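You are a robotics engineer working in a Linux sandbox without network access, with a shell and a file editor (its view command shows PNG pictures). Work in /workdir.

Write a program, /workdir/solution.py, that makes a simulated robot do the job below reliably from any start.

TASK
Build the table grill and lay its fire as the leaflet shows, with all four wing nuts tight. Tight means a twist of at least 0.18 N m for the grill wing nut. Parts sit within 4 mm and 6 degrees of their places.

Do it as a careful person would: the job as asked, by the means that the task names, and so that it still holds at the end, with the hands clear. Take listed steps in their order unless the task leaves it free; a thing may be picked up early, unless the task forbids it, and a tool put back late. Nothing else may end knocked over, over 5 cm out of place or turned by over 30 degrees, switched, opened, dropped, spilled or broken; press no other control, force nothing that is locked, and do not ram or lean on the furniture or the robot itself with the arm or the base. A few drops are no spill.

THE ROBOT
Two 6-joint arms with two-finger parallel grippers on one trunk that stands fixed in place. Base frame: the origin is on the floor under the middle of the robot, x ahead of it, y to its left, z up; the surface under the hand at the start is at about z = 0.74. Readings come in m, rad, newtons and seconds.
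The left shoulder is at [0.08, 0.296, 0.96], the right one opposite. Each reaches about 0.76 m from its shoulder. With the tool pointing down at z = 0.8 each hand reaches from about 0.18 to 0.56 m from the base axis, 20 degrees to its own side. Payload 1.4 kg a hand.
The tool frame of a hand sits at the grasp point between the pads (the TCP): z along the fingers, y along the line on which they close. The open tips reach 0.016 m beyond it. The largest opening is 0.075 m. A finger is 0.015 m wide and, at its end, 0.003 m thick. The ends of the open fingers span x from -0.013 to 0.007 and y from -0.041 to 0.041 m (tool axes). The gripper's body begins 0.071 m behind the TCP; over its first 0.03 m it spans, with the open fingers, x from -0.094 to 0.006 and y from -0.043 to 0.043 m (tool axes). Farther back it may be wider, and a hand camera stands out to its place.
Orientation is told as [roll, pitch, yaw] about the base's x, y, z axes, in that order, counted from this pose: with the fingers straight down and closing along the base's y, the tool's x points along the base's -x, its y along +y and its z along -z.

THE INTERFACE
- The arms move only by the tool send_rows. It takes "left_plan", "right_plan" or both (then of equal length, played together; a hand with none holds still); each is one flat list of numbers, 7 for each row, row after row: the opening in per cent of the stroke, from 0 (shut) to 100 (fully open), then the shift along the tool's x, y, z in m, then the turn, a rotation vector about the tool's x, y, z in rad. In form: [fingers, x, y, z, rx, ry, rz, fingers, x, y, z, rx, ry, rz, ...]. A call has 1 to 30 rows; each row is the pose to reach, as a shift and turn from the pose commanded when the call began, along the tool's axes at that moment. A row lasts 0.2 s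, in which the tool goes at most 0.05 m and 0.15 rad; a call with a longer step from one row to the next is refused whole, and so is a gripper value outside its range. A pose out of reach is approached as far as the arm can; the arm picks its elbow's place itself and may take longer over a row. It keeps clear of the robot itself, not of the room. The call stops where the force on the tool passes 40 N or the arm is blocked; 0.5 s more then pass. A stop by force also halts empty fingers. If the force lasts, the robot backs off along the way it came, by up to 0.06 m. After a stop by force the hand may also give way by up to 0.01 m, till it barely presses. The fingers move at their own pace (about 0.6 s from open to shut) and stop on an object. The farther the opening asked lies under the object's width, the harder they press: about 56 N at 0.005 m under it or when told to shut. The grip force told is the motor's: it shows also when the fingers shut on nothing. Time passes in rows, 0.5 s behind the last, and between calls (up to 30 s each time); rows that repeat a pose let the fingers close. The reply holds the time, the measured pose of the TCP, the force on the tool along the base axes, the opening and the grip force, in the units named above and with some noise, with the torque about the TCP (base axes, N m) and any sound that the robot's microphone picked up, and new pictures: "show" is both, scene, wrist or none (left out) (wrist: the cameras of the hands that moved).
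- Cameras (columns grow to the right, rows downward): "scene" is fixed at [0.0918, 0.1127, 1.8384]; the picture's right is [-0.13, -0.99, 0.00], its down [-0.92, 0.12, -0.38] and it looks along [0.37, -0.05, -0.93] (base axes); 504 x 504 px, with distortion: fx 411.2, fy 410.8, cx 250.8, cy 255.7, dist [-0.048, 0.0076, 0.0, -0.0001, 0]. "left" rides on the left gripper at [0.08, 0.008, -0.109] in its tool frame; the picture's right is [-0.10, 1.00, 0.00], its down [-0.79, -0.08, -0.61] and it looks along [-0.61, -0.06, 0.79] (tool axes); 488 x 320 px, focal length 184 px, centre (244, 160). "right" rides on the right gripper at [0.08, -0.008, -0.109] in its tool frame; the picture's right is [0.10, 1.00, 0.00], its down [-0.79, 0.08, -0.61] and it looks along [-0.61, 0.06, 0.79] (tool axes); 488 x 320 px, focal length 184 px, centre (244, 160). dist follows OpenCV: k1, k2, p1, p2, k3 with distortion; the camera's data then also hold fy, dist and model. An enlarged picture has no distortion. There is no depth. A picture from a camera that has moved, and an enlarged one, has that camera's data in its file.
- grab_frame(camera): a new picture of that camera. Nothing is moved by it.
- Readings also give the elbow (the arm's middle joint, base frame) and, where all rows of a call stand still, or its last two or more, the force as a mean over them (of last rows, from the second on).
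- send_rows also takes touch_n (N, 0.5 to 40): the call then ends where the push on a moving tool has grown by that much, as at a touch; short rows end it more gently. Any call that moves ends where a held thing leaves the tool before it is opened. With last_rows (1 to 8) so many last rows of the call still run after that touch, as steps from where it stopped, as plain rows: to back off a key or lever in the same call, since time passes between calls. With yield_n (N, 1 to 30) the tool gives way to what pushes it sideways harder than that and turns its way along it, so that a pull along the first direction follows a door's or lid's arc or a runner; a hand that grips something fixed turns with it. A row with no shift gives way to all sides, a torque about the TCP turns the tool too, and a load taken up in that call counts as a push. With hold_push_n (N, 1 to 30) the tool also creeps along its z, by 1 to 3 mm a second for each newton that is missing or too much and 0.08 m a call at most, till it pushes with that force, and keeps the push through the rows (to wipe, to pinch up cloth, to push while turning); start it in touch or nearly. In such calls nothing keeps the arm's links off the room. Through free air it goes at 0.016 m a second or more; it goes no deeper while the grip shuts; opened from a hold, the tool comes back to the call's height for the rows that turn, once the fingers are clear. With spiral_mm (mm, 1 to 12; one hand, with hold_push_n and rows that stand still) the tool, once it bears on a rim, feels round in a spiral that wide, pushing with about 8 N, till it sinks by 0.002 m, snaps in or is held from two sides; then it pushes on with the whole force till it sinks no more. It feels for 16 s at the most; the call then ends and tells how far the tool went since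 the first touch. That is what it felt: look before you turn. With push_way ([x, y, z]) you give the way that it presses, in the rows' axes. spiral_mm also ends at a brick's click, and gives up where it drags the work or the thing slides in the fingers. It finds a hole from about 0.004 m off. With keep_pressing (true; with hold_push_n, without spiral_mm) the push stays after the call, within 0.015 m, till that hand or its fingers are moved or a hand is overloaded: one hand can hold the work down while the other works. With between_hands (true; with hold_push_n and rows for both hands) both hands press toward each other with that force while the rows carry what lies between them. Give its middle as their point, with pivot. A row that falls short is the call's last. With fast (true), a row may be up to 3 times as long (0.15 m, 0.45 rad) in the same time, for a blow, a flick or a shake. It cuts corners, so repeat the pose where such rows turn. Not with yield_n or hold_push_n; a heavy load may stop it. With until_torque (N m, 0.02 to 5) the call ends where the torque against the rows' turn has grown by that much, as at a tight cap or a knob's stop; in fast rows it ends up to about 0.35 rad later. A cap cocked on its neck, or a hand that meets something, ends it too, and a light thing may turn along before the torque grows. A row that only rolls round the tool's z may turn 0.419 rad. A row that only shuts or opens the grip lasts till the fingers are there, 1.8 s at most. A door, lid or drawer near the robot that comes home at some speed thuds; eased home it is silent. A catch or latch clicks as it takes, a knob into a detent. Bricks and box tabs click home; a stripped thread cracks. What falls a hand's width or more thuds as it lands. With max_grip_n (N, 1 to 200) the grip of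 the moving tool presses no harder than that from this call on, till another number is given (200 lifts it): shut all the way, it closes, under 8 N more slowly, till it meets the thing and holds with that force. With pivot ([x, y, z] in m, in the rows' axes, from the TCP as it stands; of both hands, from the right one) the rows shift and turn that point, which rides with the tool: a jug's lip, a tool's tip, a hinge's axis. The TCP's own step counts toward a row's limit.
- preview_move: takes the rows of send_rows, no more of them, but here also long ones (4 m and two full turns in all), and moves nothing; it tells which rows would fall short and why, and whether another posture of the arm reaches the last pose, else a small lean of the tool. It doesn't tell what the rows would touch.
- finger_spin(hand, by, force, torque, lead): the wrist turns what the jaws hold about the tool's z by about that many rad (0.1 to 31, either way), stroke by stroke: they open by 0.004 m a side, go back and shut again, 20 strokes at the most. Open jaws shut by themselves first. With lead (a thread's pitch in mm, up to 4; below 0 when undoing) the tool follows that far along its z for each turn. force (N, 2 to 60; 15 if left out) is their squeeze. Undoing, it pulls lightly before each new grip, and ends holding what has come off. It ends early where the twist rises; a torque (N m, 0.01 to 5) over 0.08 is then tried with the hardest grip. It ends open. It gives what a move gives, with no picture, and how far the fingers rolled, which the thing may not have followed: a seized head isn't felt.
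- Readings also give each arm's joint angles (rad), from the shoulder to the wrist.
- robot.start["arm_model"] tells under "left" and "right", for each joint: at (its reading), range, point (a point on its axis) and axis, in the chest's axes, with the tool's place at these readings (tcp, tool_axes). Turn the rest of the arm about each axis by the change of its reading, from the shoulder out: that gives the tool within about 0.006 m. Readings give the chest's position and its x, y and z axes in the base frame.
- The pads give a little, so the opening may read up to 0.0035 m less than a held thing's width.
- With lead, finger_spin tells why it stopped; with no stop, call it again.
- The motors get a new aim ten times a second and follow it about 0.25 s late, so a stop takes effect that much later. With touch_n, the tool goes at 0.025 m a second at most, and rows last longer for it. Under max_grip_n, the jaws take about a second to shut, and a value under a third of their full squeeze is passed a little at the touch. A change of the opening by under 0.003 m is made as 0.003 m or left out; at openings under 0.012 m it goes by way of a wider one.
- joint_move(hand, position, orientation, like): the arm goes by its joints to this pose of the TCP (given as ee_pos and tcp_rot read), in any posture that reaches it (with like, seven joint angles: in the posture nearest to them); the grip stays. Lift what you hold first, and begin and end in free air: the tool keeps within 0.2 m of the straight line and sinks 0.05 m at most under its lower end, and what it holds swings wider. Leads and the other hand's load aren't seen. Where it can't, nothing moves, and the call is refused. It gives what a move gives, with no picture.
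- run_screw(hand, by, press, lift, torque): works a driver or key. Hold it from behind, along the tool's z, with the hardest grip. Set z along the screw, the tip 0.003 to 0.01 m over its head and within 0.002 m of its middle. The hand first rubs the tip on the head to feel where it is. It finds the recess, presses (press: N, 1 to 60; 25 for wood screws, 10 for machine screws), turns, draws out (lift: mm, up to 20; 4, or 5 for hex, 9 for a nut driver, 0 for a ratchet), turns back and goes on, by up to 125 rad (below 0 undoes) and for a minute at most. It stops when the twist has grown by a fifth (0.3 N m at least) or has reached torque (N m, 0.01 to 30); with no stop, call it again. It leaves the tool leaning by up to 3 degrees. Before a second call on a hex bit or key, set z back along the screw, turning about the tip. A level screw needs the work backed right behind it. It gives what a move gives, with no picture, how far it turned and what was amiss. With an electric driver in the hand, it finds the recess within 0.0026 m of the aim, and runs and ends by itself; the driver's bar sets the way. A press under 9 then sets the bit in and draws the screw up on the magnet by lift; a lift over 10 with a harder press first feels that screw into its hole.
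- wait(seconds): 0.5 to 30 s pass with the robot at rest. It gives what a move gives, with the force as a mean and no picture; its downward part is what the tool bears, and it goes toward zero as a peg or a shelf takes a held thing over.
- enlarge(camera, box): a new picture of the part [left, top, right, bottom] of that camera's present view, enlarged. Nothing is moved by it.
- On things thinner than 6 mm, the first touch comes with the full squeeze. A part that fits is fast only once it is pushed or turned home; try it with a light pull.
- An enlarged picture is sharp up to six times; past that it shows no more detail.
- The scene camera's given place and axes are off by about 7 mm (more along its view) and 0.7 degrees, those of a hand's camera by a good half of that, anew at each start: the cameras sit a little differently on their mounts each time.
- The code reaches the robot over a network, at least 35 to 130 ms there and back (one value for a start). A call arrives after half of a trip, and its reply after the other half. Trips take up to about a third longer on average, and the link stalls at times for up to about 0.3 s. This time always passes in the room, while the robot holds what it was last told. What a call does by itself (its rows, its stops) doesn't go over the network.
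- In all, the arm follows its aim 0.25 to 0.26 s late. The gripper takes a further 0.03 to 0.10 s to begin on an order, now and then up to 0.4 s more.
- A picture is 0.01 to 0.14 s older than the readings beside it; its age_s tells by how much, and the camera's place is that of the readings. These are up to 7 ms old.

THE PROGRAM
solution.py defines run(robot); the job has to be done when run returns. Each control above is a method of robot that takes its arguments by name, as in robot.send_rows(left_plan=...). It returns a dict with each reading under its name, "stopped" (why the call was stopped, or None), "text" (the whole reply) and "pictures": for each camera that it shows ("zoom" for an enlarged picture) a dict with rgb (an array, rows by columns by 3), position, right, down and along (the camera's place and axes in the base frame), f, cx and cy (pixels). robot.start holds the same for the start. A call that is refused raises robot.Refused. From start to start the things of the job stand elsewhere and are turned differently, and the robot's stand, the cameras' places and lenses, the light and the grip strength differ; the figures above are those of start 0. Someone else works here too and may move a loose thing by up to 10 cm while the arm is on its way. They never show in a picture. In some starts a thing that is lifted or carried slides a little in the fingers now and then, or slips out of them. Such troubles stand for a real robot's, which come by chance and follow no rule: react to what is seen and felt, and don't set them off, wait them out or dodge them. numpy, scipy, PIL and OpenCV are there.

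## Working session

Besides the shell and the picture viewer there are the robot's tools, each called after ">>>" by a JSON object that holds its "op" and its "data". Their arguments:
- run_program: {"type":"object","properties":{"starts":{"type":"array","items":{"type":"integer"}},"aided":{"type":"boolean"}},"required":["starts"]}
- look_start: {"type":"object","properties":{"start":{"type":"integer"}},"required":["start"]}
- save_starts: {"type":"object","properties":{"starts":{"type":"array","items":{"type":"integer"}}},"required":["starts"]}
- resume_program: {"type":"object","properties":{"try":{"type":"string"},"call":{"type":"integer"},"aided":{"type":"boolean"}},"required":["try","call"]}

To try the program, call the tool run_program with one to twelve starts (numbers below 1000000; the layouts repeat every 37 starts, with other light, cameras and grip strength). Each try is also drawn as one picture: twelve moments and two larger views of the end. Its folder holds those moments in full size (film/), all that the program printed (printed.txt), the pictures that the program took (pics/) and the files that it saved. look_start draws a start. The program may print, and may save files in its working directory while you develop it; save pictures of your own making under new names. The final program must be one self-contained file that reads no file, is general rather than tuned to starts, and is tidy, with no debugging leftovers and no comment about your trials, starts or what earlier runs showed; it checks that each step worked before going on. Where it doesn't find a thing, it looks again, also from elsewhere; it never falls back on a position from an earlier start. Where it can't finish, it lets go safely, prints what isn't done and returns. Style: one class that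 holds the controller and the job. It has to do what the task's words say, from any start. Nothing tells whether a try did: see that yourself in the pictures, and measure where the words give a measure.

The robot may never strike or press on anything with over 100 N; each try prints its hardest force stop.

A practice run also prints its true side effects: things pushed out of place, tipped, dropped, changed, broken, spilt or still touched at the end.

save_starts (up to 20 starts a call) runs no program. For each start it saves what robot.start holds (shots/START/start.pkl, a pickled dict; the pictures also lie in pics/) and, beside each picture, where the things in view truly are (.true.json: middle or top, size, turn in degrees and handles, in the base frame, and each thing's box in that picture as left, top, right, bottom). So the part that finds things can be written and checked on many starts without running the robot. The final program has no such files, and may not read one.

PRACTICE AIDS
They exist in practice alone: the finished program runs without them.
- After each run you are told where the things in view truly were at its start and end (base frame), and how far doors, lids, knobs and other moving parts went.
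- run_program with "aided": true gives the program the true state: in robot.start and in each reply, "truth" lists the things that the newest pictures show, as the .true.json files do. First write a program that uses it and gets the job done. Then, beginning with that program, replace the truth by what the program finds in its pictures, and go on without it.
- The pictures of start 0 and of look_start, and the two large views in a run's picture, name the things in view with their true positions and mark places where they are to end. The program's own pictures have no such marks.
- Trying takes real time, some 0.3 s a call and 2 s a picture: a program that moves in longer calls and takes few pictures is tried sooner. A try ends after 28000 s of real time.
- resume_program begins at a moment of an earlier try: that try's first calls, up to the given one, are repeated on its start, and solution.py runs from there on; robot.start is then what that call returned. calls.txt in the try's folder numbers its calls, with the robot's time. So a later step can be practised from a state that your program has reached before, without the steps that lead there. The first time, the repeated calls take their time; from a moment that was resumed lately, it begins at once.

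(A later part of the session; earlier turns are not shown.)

```bash
cd /workdir; ls; wc -l src/*
```

```text
__pycache__
cal0.pkl
cal2.pkl
cal4.pkl
cal5.pkl
closeups.py
cu.pkl
dev.py
dev2.py
geo.py
kin.py
lg.sh
lib.py
mk.py
mont.py
parfit.py
parts.py
pics
plan.pkl
runs
shots
solution.py
src
start0
t1.py
t10.py
t11.py
t12.py
t13.py
t14.py
t15.py
t16.py
t17.py
t18.py
t19.py
t2.py
t3.py
t4.py
t5.py
t6.py
t7.py
t8.py
t9.py
v
viz.py
  189 src/1_geometry.py
  109 src/2_parts.py
  283 src/3_vision.py
  151 src/4_arm.py
  375 src/5_job.py
  130 src/6_find.py
  124 src/7_plan.py
  262 src/8_work.py
   77 src/dev_base.py
    5 src/dev_cal.py
    4 src/dev_show.py
   23 src/dev_x1.py
   19 src/dev_x2.py
    8 src/dev_x3.py
 1759 total
```

```bash
cd /workdir; cat src/1_geometry.py src/2_parts.py
```

```text
"""Builds the table grill and lays its fire.

Every part has a small solid model. The cameras find the parts by fitting the models' edges, and one Kalman
filter holds the parts' poses together with the errors of the arms and the cameras. Each part is then taken
with a grip that is free of collisions at both ends, steered over its seat by sight, set in and checked.
"""
from functools import cache
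from itertools import islice
from types import SimpleNamespace as Bag

import cv2
import numpy as np
from scipy.linalg import block_diag
from scipy.spatial import ConvexHull
from scipy.spatial.transform import Rotation

MM = 0.001
PI = np.pi
TABLE = 0.74
UP = np.array([0.0, 0.0, 1.0])


# ---------------------------------------------------------------- poses

def pose(position=(0, 0, 0), turn=(0, 0, 0)):
    """A 4x4 pose from a position and a rotation vector or matrix."""
    T = np.eye(4)
    turn = np.asarray(turn, float)
    T[:3, :3] = turn if turn.ndim == 2 else cv2.Rodrigues(turn)[0]
    T[:3, 3] = position
    return T


def flat(x, y, z, yaw=0.0):
    return pose((x, y, z), (0, 0, yaw))


def inv(T):
    return pose(-T[:3, :3].T @ T[:3, 3], T[:3, :3].T)


def apply(T, points):
    return np.asarray(points, float) @ T[:3, :3].T + T[:3, 3]


def rotvec(T):
    return Rotation.from_matrix(T[:3, :3]).as_rotvec()


def step(v):
    """The pose of a shift and turn given as six numbers."""
    return pose(v[:3], v[3:])


def unstep(T):
    return np.r_[T[:3, 3], rotvec(T)]


def carry(T):
    """The 6x6 matrix that turns a small step of a frame at T into the same step of the outer frame."""
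    R = T[:3, :3]
    return np.block([[R, np.cross(T[:3, 3], R.T).T], [np.zeros((3, 3)), R]])


def raised(T, height):
    return flat(0, 0, height) @ T


def yaw_of(T):
    return float(np.arctan2(T[1, 0], T[0, 0]))


def wrap(angle, period=2 * PI):
    return (angle + period / 2) % period - period / 2


def norm(v):
    return np.linalg.norm(v, axis=-1)


def spread_of(shift, turn):
    """Six standard deviations from shifts in mm and turns in mrad, each one number or three."""
    return np.r_[np.broadcast_to(shift, 3), np.broadcast_to(turn, 3)] * MM


# ---------------------------------------------------------------- solids

def prism(outline, low, high, axis=2):
    """Corners (mm) of a convex outline drawn out along an axis."""
    outline = np.asarray(outline, float)
    return np.vstack([np.insert(outline, axis, end, axis=1) for end in (low, high)])


def block(x, y, z):
    """Corners of a box; a single number stands for the span from minus to plus that."""
    x, y, z = [(-s, s) if np.isscalar(s) else s for s in (x, y, z)]
    return prism([(a, b) for a in x for b in y], *z)


def ring(radius, centre=(0, 0), sides=16):
    angles = np.arange(sides) * 2 * PI / sides
    return np.c_[np.cos(angles), np.sin(angles)] * radius + centre


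def mirrored(solids, *axes):
    for axis in axes:
        solids = solids + [s * np.where(np.arange(3) == axis, -1, 1) for s in solids]
    return solids


def walls(half_x, half_y, thick, z, centre=(0, 0)):
    """Four walls round a rectangle with these inner half sizes."""
    sides = mirrored([block((half_x, half_x + thick), half_y + thick, z)], 0)
    sides += mirrored([block(half_x, (half_y, half_y + thick), z)], 1)
    return [s + (*centre, 0) for s in sides]


def depth_in(planes, points):
    """How deep each point lies in a union of convex solids (negative outside)."""
    return -(np.tensordot(points, planes[..., :3], (1, 2)) + planes[..., 3]).max(2).min(1)


def shape(solids, holes=(), spacing=1.5):
    """Half-spaces, points along the real edges and inner points of a union of convex solids.

    A hole is (x, y, z, radius): a circle drawn on a face that looks up.
    """
    faces, edges = [], []
    for corners in solids:
        hull = ConvexHull(corners * MM)
        faces.append(np.unique(hull.equations.round(7), axis=0))
        for i, neighbours in enumerate(hull.neighbors):
            for k, j in enumerate(neighbours):
                first, second = hull.equations[i, :3], hull.equations[j, :3]
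                if i < j and first @ second < 0.9999:
                    edges.append((*hull.points[np.delete(hull.simplices[i], k)], first, second))
    most = max(len(f) for f in faces)
    planes = np.array([f[np.arange(most) % len(f)] for f in faces])
    solid_edges = len(edges)
    for x, y, z, radius in holes:
        rim = np.insert(ring(radius, (x, y)), 2, z, axis=1) * MM
        for a, b in zip(rim, np.roll(rim, 1, 0)):
            inward = np.array([x, y, z]) * MM - (a + b) / 2
            edges.append((a, b, UP, inward / norm(inward)))
    start, end, first, second = np.array(edges).transpose(1, 0, 2)
    length = norm(end - start)
    count = np.maximum(1, (length / (spacing * MM)).round()).astype(int)
    edge = np.repeat(np.arange(len(edges)), count)
    along = np.concatenate([(np.arange(n) + 0.5) / n for n in count])
    points = start[edge] + along[:, None] * (end - start)[edge]
    tangent, first, second = ((end - start) / length[:, None])[edge], first[edge], second[edge]
    # Where solids adjoin, an edge that has matter on half or all of its round is a seam.
    side = np.cross(tangent, first)
    filled = sum(depth_in(planes, points + 0.0002 * (np.cos(a) * first + np.sin(a) * side)) > 0
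                 for a in (np.arange(8) + 0.5) * PI / 4)
    soft = (first * second).sum(1) > 0.8
    alone = depth_in(planes, points + 0.0002 * (first + second)) < 0
    keep = (edge >= solid_edges) | (alone & (soft | (filled != 4)))
    corners = np.vstack(solids) * MM
    low, high = corners.min(0), corners.max(0)
    inner = np.random.default_rng(0).uniform(low, high, (3000, 3))
    inner = inner[depth_in(planes, inner) > 0]
    cloud = points[np.unique((points / 0.003).round(), axis=0, return_index=True)[1]]
    return Bag(planes=planes, points=points[keep], tangent=tangent[keep], first=first[keep], second=second[keep],
               soft=soft[keep], span=(length / count)[edge][keep], low=low, high=high, cloud=cloud,
               solids=[s * MM for s in solids], box=block(*zip(low, high)), inner=inner[:40])


def clearance(body, points, far=0.03):
    """How far the nearest of the points (in the body's frame) lies outside the body, at most far."""
    near = points[((points > body.low - far) & (points < body.high + far)).all(1)]
    return min(far, -depth_in(body.planes, near).max()) if len(near) else far


def hidden(body, eye, points, margin=-0.00015):
    """Which points the body, grown by the margin, hides from the eye (all in its frame)."""
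    rays = (points - eye).astype(np.float32)
    result = np.zeros(len(points), bool)
    with np.errstate(divide="ignore", invalid="ignore"):
        ends = np.sort([(body.low - 0.004 - eye) / rays, (body.high + 0.004 - eye) / rays], axis=0)
        near = np.flatnonzero(ends[0].max(1) < np.minimum(ends[1].min(1), 1))
        if not len(near):
            return result
        rate = np.tensordot(body.planes[..., :3].astype(np.float32), rays[near], (2, 1))
        meet = (margin - body.planes[..., 3] - body.planes[..., :3] @ eye)[..., None].astype(np.float32) / rate
    enter = np.where(rate < 0, meet, 0).max(1)
    leave = np.where(rate >= 0, meet, 1).min(1)
    result[near] = (enter < np.minimum(leave, 1)).any(0)
    return result
# ---------------------------------------------------------------- the parts (mm, origin at the middle of the foot)

CORNERS = [(100, 55), (100, -55), (-100, 55), (-100, -55)]
PLATE = ([block(120, 75, (2, 6))] + walls(76.8, 41.8, 2.4, (6, 10.2))
         + mirrored(walls(8.6, 8.6, 2.7, (6, 24), CORNERS[0]), 0, 1))
PAN_RIMS = [[(70 + r, 0), *ring(r, (70, 35), 12)[:4], (0, 35 + r)] for r in (5, 3.5)]
PAN = [block(73.5, 38.5, (0, 2))] + mirrored(
    [prism([rim[k + i] for rim in PAN_RIMS for i in (0, 1)], 0, 16) for k in range(5)], 0, 1)
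LEG = [block(8, 8, (0, 62)), np.r_[prism(ring(3), 62, 89), prism(ring(2), 89, 90)]]
STUD_TIP = (0, 0, 0.088)
POCKETS = mirrored([block((31.5, 34.5), (50, 54), (20, 45)), block((55.5, 58.5), (50, 54), (20, 45)),
                    block((31.5, 58.5), (54, 57), (20, 45))], 0)
BOWL = (walls(82, 47, 3, (0, 45)) + mirrored([block(82, (39, 47), (0, 3))], 1)
        + mirrored([block((85, 115), 68, (42, 45))], 0) + POCKETS)
HANDLE = [block(11, 70, (0, 14))]
NUT = [prism(ring(8), 0, 10)] + mirrored([prism([(5, 1), (8, 1), (17, 8), (17, 18), (9, 18), (5, 10)], -2, 2, 1)], 0)
GRATE = (mirrored([block((76, 80), 45.5, (0, 5))], 0) + mirrored([block(76, (41.5, 45.5), (0, 5))], 1)
         + [block(76, (y - 3.4, y + 3.4), (0, 5)) for y in range(-33, 34, 11)]
         + mirrored([block((x - 1.25, x + 1.25), (12, 28.4), (5, 15)) for x in (17.2, 34.8, 69.5)], 0, 1))
LOG = [prism(ring(16, (0, 13.86), 6), -25, 25, 1)]
LIGHTER = [np.r_[prism(ring(9, sides=24), 2.4, 27.6), prism(ring(8, sides=24), 0, 30)]]
RACK = ([prism(ring(1.5, (k * 9.8, 6.3), 12), -49.5, 49.5, 1) for k in range(-8, 9)]
        + mirrored([block(80, (42.4, 45.6), (0, 4.6))], 1)
        + mirrored([prism(ring(2.5, (68.4, 34.3), 12), -19, 19, 1)], 0)
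        + mirrored([prism(ring(2.5, (68.4, 22), 12), 6.3, 31.3)], 0, 1))
SHIELD = ([prism([(s * x, z) for s in (1, -1) for x, z in ((70, 24), (70, 62), (56, 78))], -1.5, 1.5, 1)]
          + mirrored([block((35, 55), 1.5, (0, 24))], 0))
LEG_STAND = [block(88, 17.5, (0, 24))]
SHIELD_STAND = [block(65, 17.5, (0, 24))]
LEAFLET = [prism([(15 * k + x, 25.6 * k + z) for k in (strip, strip + 1) for x, z in ((0, 2), (3, 0))], -209, 209, 1)
           for strip in range(10)]
TRUNK = [block((-100, 152), 430, (810, 856))]

# Colours as log(R/G), log(G/B), log(G), less those of the table top: the mean, then the scatter.
STEEL = (-0.17, -0.22, 0.7), (0.1, 0.14, 0.8)
IRON = (-0.15, -0.25, -0.8), (0.12, 0.16, 0.7)
PAPER = (-0.14, -0.14, 0.6), (0.1, 0.14, 0.8)
RED = (0.6, -0.18, -0.5), (0.25, 0.2, 1.0)
BEECH = (0.09, 0.16, 0.1), (0.09, 0.14, 0.7)
WOOL = (0.0, 0.22, 0.2), (0.08, 0.14, 0.7)
BRASS = (0.15, 0.7, -0.3), (0.2, 0.35, 1.2)


def kind(solids, colour, period=PI, holes=(), spacing=1.5, load=None, play=1.2, push=9, squeeze=200, **more):
    """A kind of thing; it looks the same when turned by the period about its z. A stand is known by its load."""
    body = looks = shape(solids, holes, spacing)
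    if load:
        loaded = [solid + place for place in load[2] for solid in load[1]]
        looks, inner = shape(solids + loaded), shape(loaded).inner
        looks.inner = inner[inner[:, 2] > body.high[2]]
    return Bag(body=body, looks=looks, colour=np.array(colour), period=period, load=load, play=play, push=push,
               squeeze=squeeze, **more)


# Seats are places on the foot plate. Lead is how far over its seat a part first meets what guides it.
# A grip is the point between the pads, the angle of the line they close on, the width there and a cost.
KINDS = {
    "trunk": kind(TRUNK, IRON, spacing=8),
    "plate": kind(PLATE, STEEL),
    "leaflet": kind(LEAFLET, PAPER, 2 * PI, spacing=4),
    "leg stand": kind(LEG_STAND, IRON, load=("leg", LEG, [(x, 0, 4) for x in (-66, -22, 22, 66)])),
    "shield stand": kind(SHIELD_STAND, IRON, load=("shield", SHIELD, [(0, 0, 4)])),
    "pan": kind(PAN, STEEL, seats=[(0, 0, 6)], lead=4.2,
                grips=[(x, y, 12, PI / 2, 1.5, abs(x) / 60) for x in (0, 30, -30, 55, -55) for y in (39.25, -39.25)]
                + [(x, 0, 12, 0, 1.5, 1) for x in (74.25, -74.25)]),
    "leg": kind(LEG, IRON, PI / 2, seats=[(*corner, 6) for corner in CORNERS], lead=18, play=0.6,
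                grips=[(0, 0, z, angle, 16, abs(z - 44) / 40) for angle in (0, PI / 2) for z in (44, 53)]),
    "bowl": kind(BOWL, RED, 2 * PI, [(*corner, 45, 4) for corner in CORNERS], seats=[(0, 0, 26)], lead=28, push=20,
                 grips=[(x, y, 28, PI / 2, 3, abs(x) / 30) for x in (0, 18, -18, 40, -40, 65, -65)
                        for y in (48.5, -48.5)]),
    "handle": kind(HANDLE, BEECH, PI, [(0, y, 14, 3.8) for y in (55, -55)], seats=[(100, 0, 71), (-100, 0, 71)],
                   lead=25, play=0.9, grips=[(0, y, 9, 0, 22, abs(y) / 40) for y in (0, 22, -22)]),
    "nut": kind(NUT, BRASS, PI, [(0, 0, 10, 3.3)], 1.0, seats=[(*corner, 85) for corner in CORNERS], lead=11, play=0.6,
                grips=[(0, 0, 8, PI / 2, 16, 0), (0, 0, 12, 0, 34, 0.8)]),
    "grate": kind(GRATE, IRON, seats=[(0, 0, 29)], lead=42, play=0.9, push=6,
                  grips=[(0, y, 11.5, 0, 36.9, 0) for y in (18, -18)]),
    "log": kind(LOG, IRON, seats=[(x, 0, 34) for x in (0, 52, -52)], lead=10, squeeze=25, grips=[(0, 0, 15, PI / 2, 50, 0), (0, 0, 13, 0, 32, 2)]),
    "lighter": kind(LIGHTER, WOOL, PI / 12, spacing=1.0, seats=[(26, 0, 34), (-26, 0, 34)], lead=20, squeeze=20,
                    grips=[(0, 0, 24, angle, 18, 0) for angle in np.arange(12) * PI / 12]),
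    "rack": kind(RACK, STEEL, seats=[(0, 0, 66.2)], lead=5,
                 grips=[(x, y, 18, *way) for x in (68.4, -68.4)
                        for y, *way in ((0, PI / 2, 49, 0), (22, 0, 5, 0.5), (-22, 0, 5, 0.5))]),
    "shield": kind(SHIELD, IRON, seats=[(0, 52, 47)], lead=24, play=0.6,
                   grips=[(x, 0, 62, PI / 2, 3, abs(x) / 40) for x in (0, 25, -25, 48, -48)]),
}
ORDER = ["pan", "leg", "bowl", "handle", "nut", "grate", "log", "lighter", "rack", "shield"]
THREAD = 0.006  # how far over its seat a nut meets the thread, whose pitch is 1 mm
TURNS = 38  # rad from there till it is tight
NUT_GRIP = (0, 0, 0.0105)
TIGHT = 0.38  # N m as read, with the wrist's friction


@cache
def rests_of(name):
    """The different poses in which a kind of part can lie on the table, the upright one first."""
    body = KINDS[name].body
    centre = body.cloud.mean(0)
    hull = ConvexHull(np.vstack(body.solids))
    ways = np.random.default_rng(0).normal(size=(2000, 3))
    depths = -(hull.equations[:, :3] @ centre + hull.equations[:, 3])
    shares = np.bincount((ways @ hull.equations[:, :3].T / depths).argmax(1), minlength=len(depths)) / len(ways)
    found = {}
    for face, depth, share in zip(hull.equations, depths, shares):
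        found.setdefault(round(depth / 0.001), [0, face, depth])[0] += share
    rests = [] if name == "shield" else [np.eye(4)]
    for share, face, depth in sorted(found.values(), key=lambda rest: -rest[0])[:3]:
        if share > 0.12 and abs(depth - centre[2]) > 0.001:
            rests.append(pose(UP * depth, Rotation.align_vectors([-UP], [face[:3]])[0].as_matrix()) @ pose(-centre))
    return rests
```

```bash
cd /workdir; cat src/3_vision.py src/4_arm.py
```

```text
# ---------------------------------------------------------------- fitting a model to a picture

PITCH = 0.5  # pixels between the samples across an edge
SEEN = 0.5  # the score from which a fit is believed


def view_of(tiles):
    """One view from enlarged pictures of a camera that stood still, with its lens and its told pose."""
    f = max(tile["f"] for tile in tiles)
    boxes = np.array([(np.array([(0, 0), t["rgb"].shape[1::-1]]) - (t["cx"], t["cy"])) * f / t["f"] for t in tiles])
    corner = boxes[:, 0].min(0)
    size = (boxes[:, 1].max(0) - corner).round().astype(int)
    rgb = np.zeros((size[1], size[0], 3), np.uint8)
    for tile, box in zip(tiles, boxes):
        scale = f / tile["f"]
        move = np.c_[np.eye(2) * scale, box[0] - corner + (scale - 1) / 2]
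        cv2.warpAffine(tile["rgb"], move, size.tolist(), rgb, cv2.INTER_LINEAR, cv2.BORDER_TRANSPARENT)
    return Bag(rgb=cv2.GaussianBlur(rgb.astype(np.float32), (0, 0), 0.7), f=f, size=size, centre=-corner - 0.5,
               told=told_pose(tiles[0]), faint=0.035)


def told_pose(picture):
    axes = Rotation.from_matrix(np.c_[picture["right"], picture["down"], picture["along"]])
    return pose(picture["position"], axes.as_matrix())


def halved(view):
    rgb = cv2.pyrDown(view.rgb)
    return Bag(rgb=rgb, f=view.f / 2, size=np.array(rgb.shape[1::-1]), centre=view.centre / 2, faint=view.faint)


def project(view, points):
    """Pixels of points given in the camera's frame."""
    return view.centre + view.f * points[..., :2] / np.maximum(points[..., 2:], 1e-4)


def unscreened(points, screens):
    """Which points (camera frame) none of the screens, each (body, pose, margin), hides."""
    free = np.ones(len(points), bool)
    for body, place, margin in screens:
        back = inv(place)
        free[free] = ~hidden(body, back[:3, 3], apply(back, points[free]), margin)
    return free


def visible_edges(view, body, T, screens=(), gap=4.0):
    """Edge points of a body at T (camera frame) that show, about gap pixels apart."""
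    towards = inv(T)[:3, 3] - body.points
    front = [(towards * n).sum(1) > 0 for n in (body.first, body.second)]
    points = apply(T, body.points)
    pixels = project(view, points)
    run = project(view, points + body.tangent @ T[:3, :3].T * body.span[:, None]) - pixels
    keep = np.where(body.soft, front[0] != front[1], front[0] | front[1]) & (points[:, 2] > 0.02)
    index = np.flatnonzero(keep & ((pixels > 3) & (pixels < view.size - 4)).all(1))
    index = index[np.diff(np.cumsum(norm(run[index])) // gap, prepend=-1) > 0]
    return index[unscreened(points[index], [(body, T, -0.00015), *screens])]


def edge_profiles(view, points, tangent, T, reach):
    """Edge strength across each edge point, and the pixels it moves for a step of T."""
    seen = apply(T, points)
    pixels = project(view, seen)
    along = project(view, seen + 1e-4 * tangent @ T[:3, :3].T) - pixels
    along /= norm(along)[:, None] + 1e-12
    across = along[:, ::-1] * (-1, 1)
    half = int(reach / PITCH) + 1
    offsets = np.arange(-half, half + 1) * PITCH
    colour = 0
    for shift in (-1.5, 0, 1.5):
        at = ((pixels + shift * along)[:, None] + offsets[:, None] * across[:, None]).astype(np.float32)
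        colour = colour + cv2.remap(view.rgb, at, None, cv2.INTER_CUBIC, borderMode=cv2.BORDER_REPLICATE) / 3
    slope = (colour[:, 2:] - colour[:, :-2]) / (2 * PITCH)
    colour = cv2.blur(colour, (9, 1))[:, 1:-1] + 10
    level = norm(colour)
    shade = (slope * colour).sum(2) / level
    tint = np.maximum((slope ** 2).sum(2) - shade ** 2, 0)
    strength = np.sqrt(shade ** 2 + 9 * tint) / (cv2.dilate(level, np.ones((1, 13))) + 20)
    push = np.c_[across, -(across * seen[:, :2]).sum(1) / seen[:, 2]] * view.f / seen[:, 2:] @ T[:3, :3]
    return strength / view.faint, np.c_[push, np.cross(points, push)]


def peaks_of(strength):
    """Offsets (pixels) and merits (0 to 1) of the edges along each profile."""
    before, here, after = strength[:, :-2], strength[:, 1:-1], strength[:, 2:]
    bend = np.minimum(before + after - 2 * here, -1e-9)
    offset = np.arange(here.shape[1]) - here.shape[1] // 2 + np.clip((before - after) / (2 * bend), -1, 1)
    return offset * PITCH, np.where((here >= before) & (here > after), here ** 2 / (here ** 2 + 1), 0)


def refine(peaks, slope, guess, widths):
    """Refine a step, in units of which 1 is likely, so that the edge points lie on edges."""
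    offset, merit = peaks
    rows = np.arange(len(slope))
    for width in widths:
        fit = merit * np.exp(-0.5 * ((offset - (slope @ guess)[:, None]) / width) ** 2)
        best = fit.argmax(1)
        weight = fit[rows, best] * 0.15
        information = slope.T @ (slope * weight[:, None]) + np.eye(len(guess))
        guess = np.linalg.solve(information, slope.T @ (weight * offset[rows, best]))
    return guess, fit[rows, best], information


def coarse_step(view, points, tangent, T, spread):
    """Search the three ways in which the likely steps move the picture most."""
    pick = np.linspace(0, len(points) - 1, min(len(points), 260)).astype(int)
    points, tangent = points[pick], tangent[pick]
    slope = edge_profiles(view, points, tangent, T, 1)[1] @ spread
    _, sizes, ways = np.linalg.svd(slope / np.sqrt(len(slope)), full_matrices=False)
    for _ in range(4):
        if np.prod(np.maximum(sizes[:3], 1)) > 300:
            view, sizes = halved(view), sizes / 2
    strength, slope = edge_profiles(view, points, tangent, T, min(4.5 * norm(sizes) + 4, 120))
    peaks, slope = peaks_of(strength), slope @ spread
    merit = cv2.GaussianBlur(cv2.dilate(peaks[1].astype(np.float32), np.ones((1, 5))), (0, 0), 2, sigmaY=1e-3)
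    axes = [np.linspace(-3, 3, 2 * int(2.5 * s) + 1) if s > 0.4 else [0.0] for s in np.minimum(sizes[:3], 20)]
    grid = np.stack(np.meshgrid(*axes, indexing="ij"), -1).reshape(-1, 3)
    grid = (grid[norm(grid) <= 3.3] @ ways[:3]).astype(np.float32)
    scores = np.zeros(len(grid), np.float32)
    for row, move in zip(merit, (slope / PITCH).astype(np.float32)):
        scores += row.take((grid @ move + len(row) / 2).astype(np.int32), mode="clip")
    scores = scores / len(merit) - 0.004 * norm(grid) ** 2
    found = []
    for _ in range(min(8, len(grid))):
        guess = grid[scores.argmax()]
        scores[norm((grid - guess) @ ways.T * sizes) < 2.5] = -1
        guess, fit, _ = refine(peaks, slope, guess, (3, 2.5, 2, 2, 1.5, 1.5, 1.2, 1.2))
        found.append((fit.mean() - 0.004 * guess @ guess, guess))
    return max(found, key=lambda pair: pair[0])[1]


def align(view, items, start, spread, screens=(), gap=4.0):
    """Move a frame (given in the camera's) till the edges of the items in it match the picture.

    Items are (body, pose in the frame); spread (6 x 6) maps unit normal numbers to likely steps of the frame.
    """
    T, moved = start, np.zeros(6)
    for widths in (None, (2.5, 2, 1.5, 1.5, 1.2, 1.2), (1.2, 1, 0.8, 0.8, 0.8)):
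        points, tangent = [], []
        for i, (body, place) in enumerate(items):
            others = [(b, T @ p, -0.00015) for j, (b, p) in enumerate(items) if j != i]
            index = visible_edges(view, body, T @ place, [*others, *screens], gap)
            points.append(apply(place, body.points[index]))
            tangent.append(body.tangent[index] @ place[:3, :3].T)
        points, tangent = np.vstack(points), np.vstack(tangent)
        if len(points) < 12:
            return Bag(T=start, score=0.0, points=points[:0], fits=points[:0, 0], moved=moved * 0)
        if widths is None:
            moved = coarse_step(view, points, tangent, T, spread)
        else:
            strength, slope = edge_profiles(view, points, tangent, T, 7)
            (offset, merit), slope = peaks_of(strength), slope @ spread
            moved, fits, information = refine((offset + (slope @ moved)[:, None], merit), slope, moved, widths)
        T = start @ step(spread @ moved)
    return Bag(T=T, score=float(fits.mean()), points=points, fits=fits, moved=moved, information=information)


# ---------------------------------------------------------------- finding things on the table

WORK_AREA = np.array([(0.13, -0.62), (0.80, 0.74)])
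SWEEP = [(0.56, y) for y in (0.2, -0.05, -0.32)] + [(0.3, y) for y in (-0.35, -0.08, 0.2, 0.48)] + [(0.56, 0.48)]


def tint_of(rgb):
    level = np.log(np.maximum(rgb, 0) + 4)
    return np.stack([level[..., 0] - level[..., 1], level[..., 1] - level[..., 2], level[..., 1]], -1)


def layer(view, eye, picture, z, area, cell):
    """The picture as it falls on a level plane, with rows along x and columns along y."""
    lens = np.array([[view.f, 0, view.centre[0]], [0, view.f, view.centre[1]], [0, 0, 1]])
    plane = np.array([[0, cell, area[0, 0]], [cell, 0, area[0, 1]], [0, 0, z], [0, 0, 1]])
    size = ((area[1] - area[0]) / cell).astype(int)[::-1]
    return cv2.warpPerspective(picture, lens @ inv(eye)[:3] @ plane, size.tolist(),
                               flags=cv2.INTER_LINEAR | cv2.WARP_INVERSE_MAP, borderValue=(np.nan,) * 3)


def table_tint(view, eye):
    tints = tint_of(layer(view, eye, view.rgb, TABLE, np.array([(0.25, -0.5), (0.65, 0.6)]), 0.004))
    tints = tints[np.isfinite(tints[..., 0])]
    return np.median(tints, 0) if len(tints) else np.zeros(3)


def likeness(tints, colour):
    """How well tints, less that of the table, agree with a colour (0 to 1)."""
    return np.nan_to_num(np.exp(-0.5 * (((tints - colour[0]) / colour[1]) ** 2).sum(-1))).astype(np.float32)


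def edge_field(tints):
    """Edges as complex numbers: the angle is twice that of the edge, the size up to 1."""
    tints = tints * np.float32((2, 2, 1))
    slope = cv2.Sobel(tints, -1, 0, 1, scale=0.125) + 1j * cv2.Sobel(tints, -1, 1, 0, scale=0.125)
    slope = np.nan_to_num(slope)
    square, power = -(slope ** 2).sum(2), (abs(slope) ** 2).sum(2)
    real, imaginary, power = [cv2.GaussianBlur(m, (0, 0), 0.6) for m in (square.real, square.imag, power)]
    return ((real + 1j * imaginary) / (power + 0.06 ** 2)).astype(np.complex64)


def outline(view, points):
    return cv2.convexHull(project(view, points).clip(-1e4, 1e4).astype(np.int32))


def covered(view, screens):
    """The pixels that the screens cover."""
    mask = np.zeros(view.rgb.shape[:2], np.uint8)
    for body, place, _ in screens:
        for corners in body.solids:
            seen = apply(place, corners)
            if seen[:, 2].min() > 0.01:
                cv2.fillConvexPoly(mask, outline(view, seen), 1)
    return cv2.dilate(mask, np.ones((5, 5))) > 0


def likely_spots(view, eye, name, rest, area, mask, count):
    """Poses at which a kind of thing, lying in its rest pose on the table, agrees best with the view."""
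    body = KINDS[name].looks
    radius = norm(apply(rest, body.box)[:, :2]).max()
    cell = max(0.002, radius / 45)
    above = Bag(f=1000.0, centre=np.zeros(2) + 500, size=np.zeros(2) + 1000)
    index = visible_edges(above, body, pose((0, 0, 1), (PI, 0, 0)) @ rest, gap=2)
    index = index[abs(body.tangent[index] @ rest[2, :3]) < 0.3]
    index = np.random.default_rng(0).permutation(index)[:70]
    edges, tangent = apply(rest, body.points[index]), body.tangent[index] @ rest[:3, :3].T
    inner = apply(rest, body.inner[:24])
    bounds = area + np.array([[-1], [1]]) * (radius + 2 * cell)
    pixels = cell * view.f / norm(eye[:3, 3] - (*area.mean(0), TABLE))
    tints = tint_of(cv2.GaussianBlur(view.rgb, (0, 0), 0.35 * pixels)) - table_tint(view, eye)
    tints[mask] = np.nan
    levels = [(points[:, 2] / (2 * cell)).round().astype(int) for points in (edges, inner)]
    fields = {k: edge_field(layer(view, eye, tints, TABLE + 2 * cell * k, bounds, cell)) for k in set(levels[0])}
    alike = likeness(tints, KINDS[name].colour)
    colours = {k: np.nan_to_num(layer(view, eye, alike, TABLE + 2 * cell * k, bounds, cell)) for k in set(levels[1])}
    rows, columns = ((area[1] - area[0]) / cell).astype(int)

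    def window(picture, point):
        i, j = ((point[:2] + area[0] - bounds[0]) / cell).round().astype(int)
        return picture[i:i + rows, j:j + columns]

    period = KINDS[name].period if rest[2, 2] > 0.99 else 2 * PI
    yaws = np.linspace(-period / 2, period / 2, int(period * radius / (1.8 * cell)) + 1, endpoint=False)
    best, best_yaw = np.full((rows, columns), -1, np.float32), np.zeros((rows, columns), np.float32)
    for yaw in yaws[abs(yaws) < 0.6] if name == "leaflet" else yaws:
        turn = flat(0, 0, 0, yaw)
        phases = np.exp(-2j * (np.arctan2(tangent[:, 1], tangent[:, 0]) + yaw)).astype(np.complex64)
        edge = sum(window(fields[k], p) * phase for k, p, phase in zip(levels[0], apply(turn, edges), phases)).real
        colour = sum(window(colours[k], p) for k, p in zip(levels[1], apply(turn, inner)))
        score = edge / len(edges) * (0.25 + colour / len(inner))
        best_yaw[score > best] = yaw
        best = np.maximum(best, score)
    spots, near = [], int(max(0.008, radius / 6) / cell)
    for _ in range(count):
        i, j = np.unravel_index(best.argmax(), best.shape)
        if best[i, j] > 0.08:
            spots.append(flat(*(area[0] + cell * np.array((i, j))), TABLE, best_yaw[i, j]) @ rest)
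        best[max(i - near, 0):i + near + 1, max(j - near, 0):j + near + 1] = -1
    return spots


def contrast(view, eye, name, T, mask):
    """How much more the colour of a kind shows on its outline at T (camera frame) than round it."""
    this, wood = KINDS[name], table_tint(view, eye)
    corners = outline(view, apply(T, np.vstack(this.looks.solids)))[:, 0].astype(float)
    rim = np.vstack([corners + (np.roll(corners, 1, 0) - corners) * share for share in (0.25, 0.5, 0.75)])
    outward = rim - corners.mean(0)
    rim += outward / (norm(outward)[:, None] + 1e-9) * (2 + 0.005 * view.f / T[2, 3])
    shares = []
    for pixels in (project(view, apply(T, this.looks.inner)), rim):
        u, v = pixels[((pixels >= 0) & (pixels < view.size - 1)).all(1)].round().astype(int).T
        alike = likeness(tint_of(view.rgb[v, u]) - wood, this.colour)[~mask[v, u]]
        shares.append(alike.sum() / max(len(alike), 0.7 * len(pixels)))
    return shares[0] - 0.7 * shares[1]


def recognise(view, eye, name, screens, area=WORK_AREA, rest=np.eye(4), count=6):
    """Merits and poses of the places where the view may show a kind of thing; screens are the known things."""
    mask, found = covered(view, screens), []
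    spots = likely_spots(view, eye, name, rest, area, mask, count)
    if name == "bowl":
        spots = [spot @ flat(0, 0, 0, yaw) for spot in spots[:2] for yaw in (0, PI)]
    for spot in spots:
        spread = carry(inv(rest)) @ np.diag(spread_of((4, 4, 1.5), (5, 5, 50 if name == "plate" else 100)))
        fit = align(view, [(KINDS[name].looks, np.eye(4))], inv(eye) @ spot, spread, screens)
        found.append((fit.score * (0.5 + contrast(view, eye, name, fit.T, mask)), eye @ fit.T))
    return sorted(found, key=lambda pair: -pair[0])
# ---------------------------------------------------------------- arm and hand

# Joint angles count from the posture with the upper arm upright and the fingers down.
AXES = np.eye(3)[[2, 1, 1, 1, 0, 2]]
LINKS = np.array([(20, 0, 41), (0, 0, 264), (245, 0, 60), (0, 0, -74), (0, 0, 0), (-44, 0, -166.3)]) * MM
LIMITS = np.array([(-2.58, -1.53, -1.05, -3.1, -1.53, -2.06), (2.58, 2.06, 1.48, -0.035, 1.53, 2.06)])
DOWN = pose(turn=(0, PI, 0))
FRICTION = np.array([5, 14, 10, 9, 11, 7.5]) * MM  # rad by which a moving joint trails its aim
LANDING = 0.0025  # rad by which that varies
# What the joint readings miss (rad): offset, sag for each N m, a slowly changing rest, and rattle.
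JOINT_ERRORS = np.array([[30] * 6, [5, 5, 5, 20, 20, 20], [4.5] * 6, [0.8] * 6]) * MM
STROKE = 0.075
HOVER = 0.045
PAD = np.array([1.2, 0, 11]) * MM  # the point between the pads that grips, in the tool's frame

# Sections of a finger: z, back and front x, inner and outer distance from the pad's face.
SECTIONS = [[(x, y, z) for x in (back, 7) for y in (inner, outer)] for z, back, inner, outer in (
    (16, -4, 0, 2.8), (-10.8, -25.7, 0, 7.7), (-45, -56.6, 3, 21), (-71, -94, 3, 28))]
FINGER = [np.array(a + b, float) for a, b in zip(SECTIONS, SECTIONS[1:])]
FINGERS = [shape([solid * (1, side, 1) for solid in FINGER], spacing=3) for side in (1, -1)]
PALM = shape([block((-94, 8), 44, (-135, -71)), block((-85, -3), 40, (-210, -135)),
              block((8, 104), 24, (-135, -94))], spacing=20)
HOUSING = shape([block((-94, 8), 44, (-135, -71))], spacing=20)


def finger_tip(side):
    """The end of a finger, of which only the outline is looked for."""
    body = shape([solid * (1, side, 1) for solid in FINGER[:2]], spacing=1)
    height = body.points[:, 2]
    keep = (height > -0.036) & ((abs(body.tangent[:, 2]) > 0.3) | (height > 0.0155))
    for field in ("points", "tangent", "first", "second", "soft", "span"):
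        setattr(body, field, getattr(body, field)[keep])
    body.soft[:] = True
    return body


FINGER_TIPS = [finger_tip(1), finger_tip(-1)]


def finger_places(width):
    return [flat(0, side * width / 2, 0) for side in (1, -1)]


def chain(q):
    """The tool's pose and the joints' points and axes, from the arm's foot."""
    T, points, axes = np.eye(4), [], []
    for angle, axis, link in zip(q, AXES, LINKS):
        points.append(T[:3, 3])
        axes.append(T[:3, :3] @ axis)
        T = T @ pose(turn=axis * angle) @ pose(link)
    return T @ DOWN, np.array(points), np.array(axes)


def joints_for(T):
    """Joint angles for one or many tool poses given from the arm's foot; not numbers where out of reach."""
    R = T[..., :3, :3] @ DOWN[:3, :3]
    x, y, z = np.moveaxis(T[..., :3, 3] - R @ LINKS[5], -1, 0)
    swing = np.arctan2(y, x)
    cos, sin = np.cos(swing)[..., None], np.sin(swing)[..., None]
    ahead, aside = cos * R[..., 0, :] + sin * R[..., 1, :], cos * R[..., 1, :] - sin * R[..., 0, :]
    pitch = np.arctan2(ahead[..., 2], R[..., 2, 2])
    out = np.hypot(x, y) - LINKS[0, 0] - LINKS[3, 2] * np.sin(pitch)
    up = z - LINKS[0, 2] - LINKS[3, 2] * np.cos(pitch)
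    upper, fore = norm(LINKS[1:3])
    with np.errstate(invalid="ignore"):
        bend = np.arccos((out ** 2 + up ** 2 - upper ** 2 - fore ** 2) / (2 * upper * fore))
    shoulder = np.arctan2(out, up) - np.arctan2(fore * np.sin(bend), upper + fore * np.cos(bend))
    elbow = bend - np.arctan2(LINKS[2, 0], LINKS[2, 2])
    return np.stack([swing, shoulder, elbow, pitch - shoulder - elbow, -np.arcsin(aside[..., 2].clip(-1, 1)),
                     np.arctan2(aside[..., 0], aside[..., 1])], -1)


def leeway(q):
    """How far one or many postures are from the nearest joint limit."""
    return np.nan_to_num(np.minimum(q - LIMITS[0], LIMITS[1] - q).min(-1), nan=-1)


def error_weights(q):
    """How much each of the joint errors counts in a posture; sag goes by the torque of the arm's weight."""
    tool, points, axes = chain(q)
    masses = [(1.2, points[1:3].mean(0)), (1.0, points[2:4].mean(0)), (0.4, points[4]), (0.35, points[5]),
              (0.7, apply(tool, (-0.03, 0, -0.09)))]
    weights = np.ones((4, 6))
    for j in range(6):
        moment = sum(mass * (centre - points[j]) for mass, centre in masses[max(j - 1, 0):])
        weights[1, j] = 9.8 * np.cross(UP, moment) @ axes[j]
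    return weights


def tool_pose(position, yaw=0.0, tilt=0.0):
    """A tool pointing down, turned by the yaw, with the fingers tilted away from its camera's side."""
    return flat(*position, yaw) @ pose(turn=(0, -tilt, 0)) @ DOWN


@cache
def grips_of(name):
    """All tool poses that hold a kind of part (in its frame), with the widths and the costs."""
    grips = [(tool_pose(np.array(point) * MM, angle + side, tilt) @ pose(-PAD), width * MM, cost)
             for *point, angle, width, cost in KINDS[name].grips
             for side in (PI / 2, -PI / 2) for tilt in np.radians(np.arange(-60, 61, 7.5))]
    return [np.array(column) for column in zip(*grips)]


def between(start, end, shares):
    """Poses on the straight way from one pose to another."""
    turn = rotvec(inv(start) @ end)
    return np.array([pose(start[:3, 3] + share * (end - start)[:3, 3], (start @ pose(turn=share * turn))[:3, :3])
                     for share in shares])


def row_lengths(postures, shift, turn):
    """How many rows of this shift and turn each step of a path takes."""
    tools = [chain(q)[0] for q in postures]
    steps = np.array([unstep(inv(a) @ b) for a, b in zip(tools, tools[1:])])
    return np.maximum(norm(steps[:, :3]) / shift, norm(steps[:, 3:]) / turn)


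def resampled(postures, lengths, marks):
    """The postures at these marks along a path whose steps have the given lengths."""
    return np.array([np.interp(marks, np.r_[0, np.cumsum(lengths)], joint) for joint in np.transpose(postures)]).T


def fine(postures, size=0.08):
    """The same path in steps of at most this many rad."""
    lengths = abs(np.diff(postures, axis=0)).max(1) / size + 1e-9
    marks = np.r_[0, np.cumsum(lengths)]
    return resampled(postures, lengths, np.union1d(marks, np.arange(0, marks[-1])))


def paced(postures, speed):
    """A posture for each row along a path, with a soft start and a soft end."""
    postures = fine(postures)
    lengths = row_lengths(postures, 0.04 * speed, 0.125 * speed) + 1e-9
    count = int(lengths.sum() + 2.5) if lengths.sum() > 0.33 else 1
    rows = np.arange(count)
    shares = np.cumsum(np.minimum(1, np.minimum((rows + 1) / 2, (count - rows) / 3)))
    return resampled(postures, lengths, shares / shares[-1] * lengths.sum())


def hand_clearance(tool, width, cloud, load=None, far=0.02):
    """How far the hand, with its load (body, pose in the tool), stays from the cloud and the table."""
    points = apply(inv(tool), cloud)
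    points = points[norm(points) < 0.25]
    folded = np.c_[points[:, 0], abs(points[:, 1]) - width / 2, points[:, 2]]
    corners = [*(np.vstack(FINGERS[i].solids) + (0, side * width / 2, 0) for i, side in enumerate((1, -1))),
               *PALM.solids]
    room = min(clearance(FINGERS[0], folded, far), clearance(PALM, points, far + 0.004) - 0.004)
    if load:
        room = min(room, clearance(load[0], apply(inv(load[1]), points), far))
        corners.append(apply(load[1], load[0].box))
    return min(room, apply(tool, np.vstack(corners))[:, 2].min() - TABLE)
```

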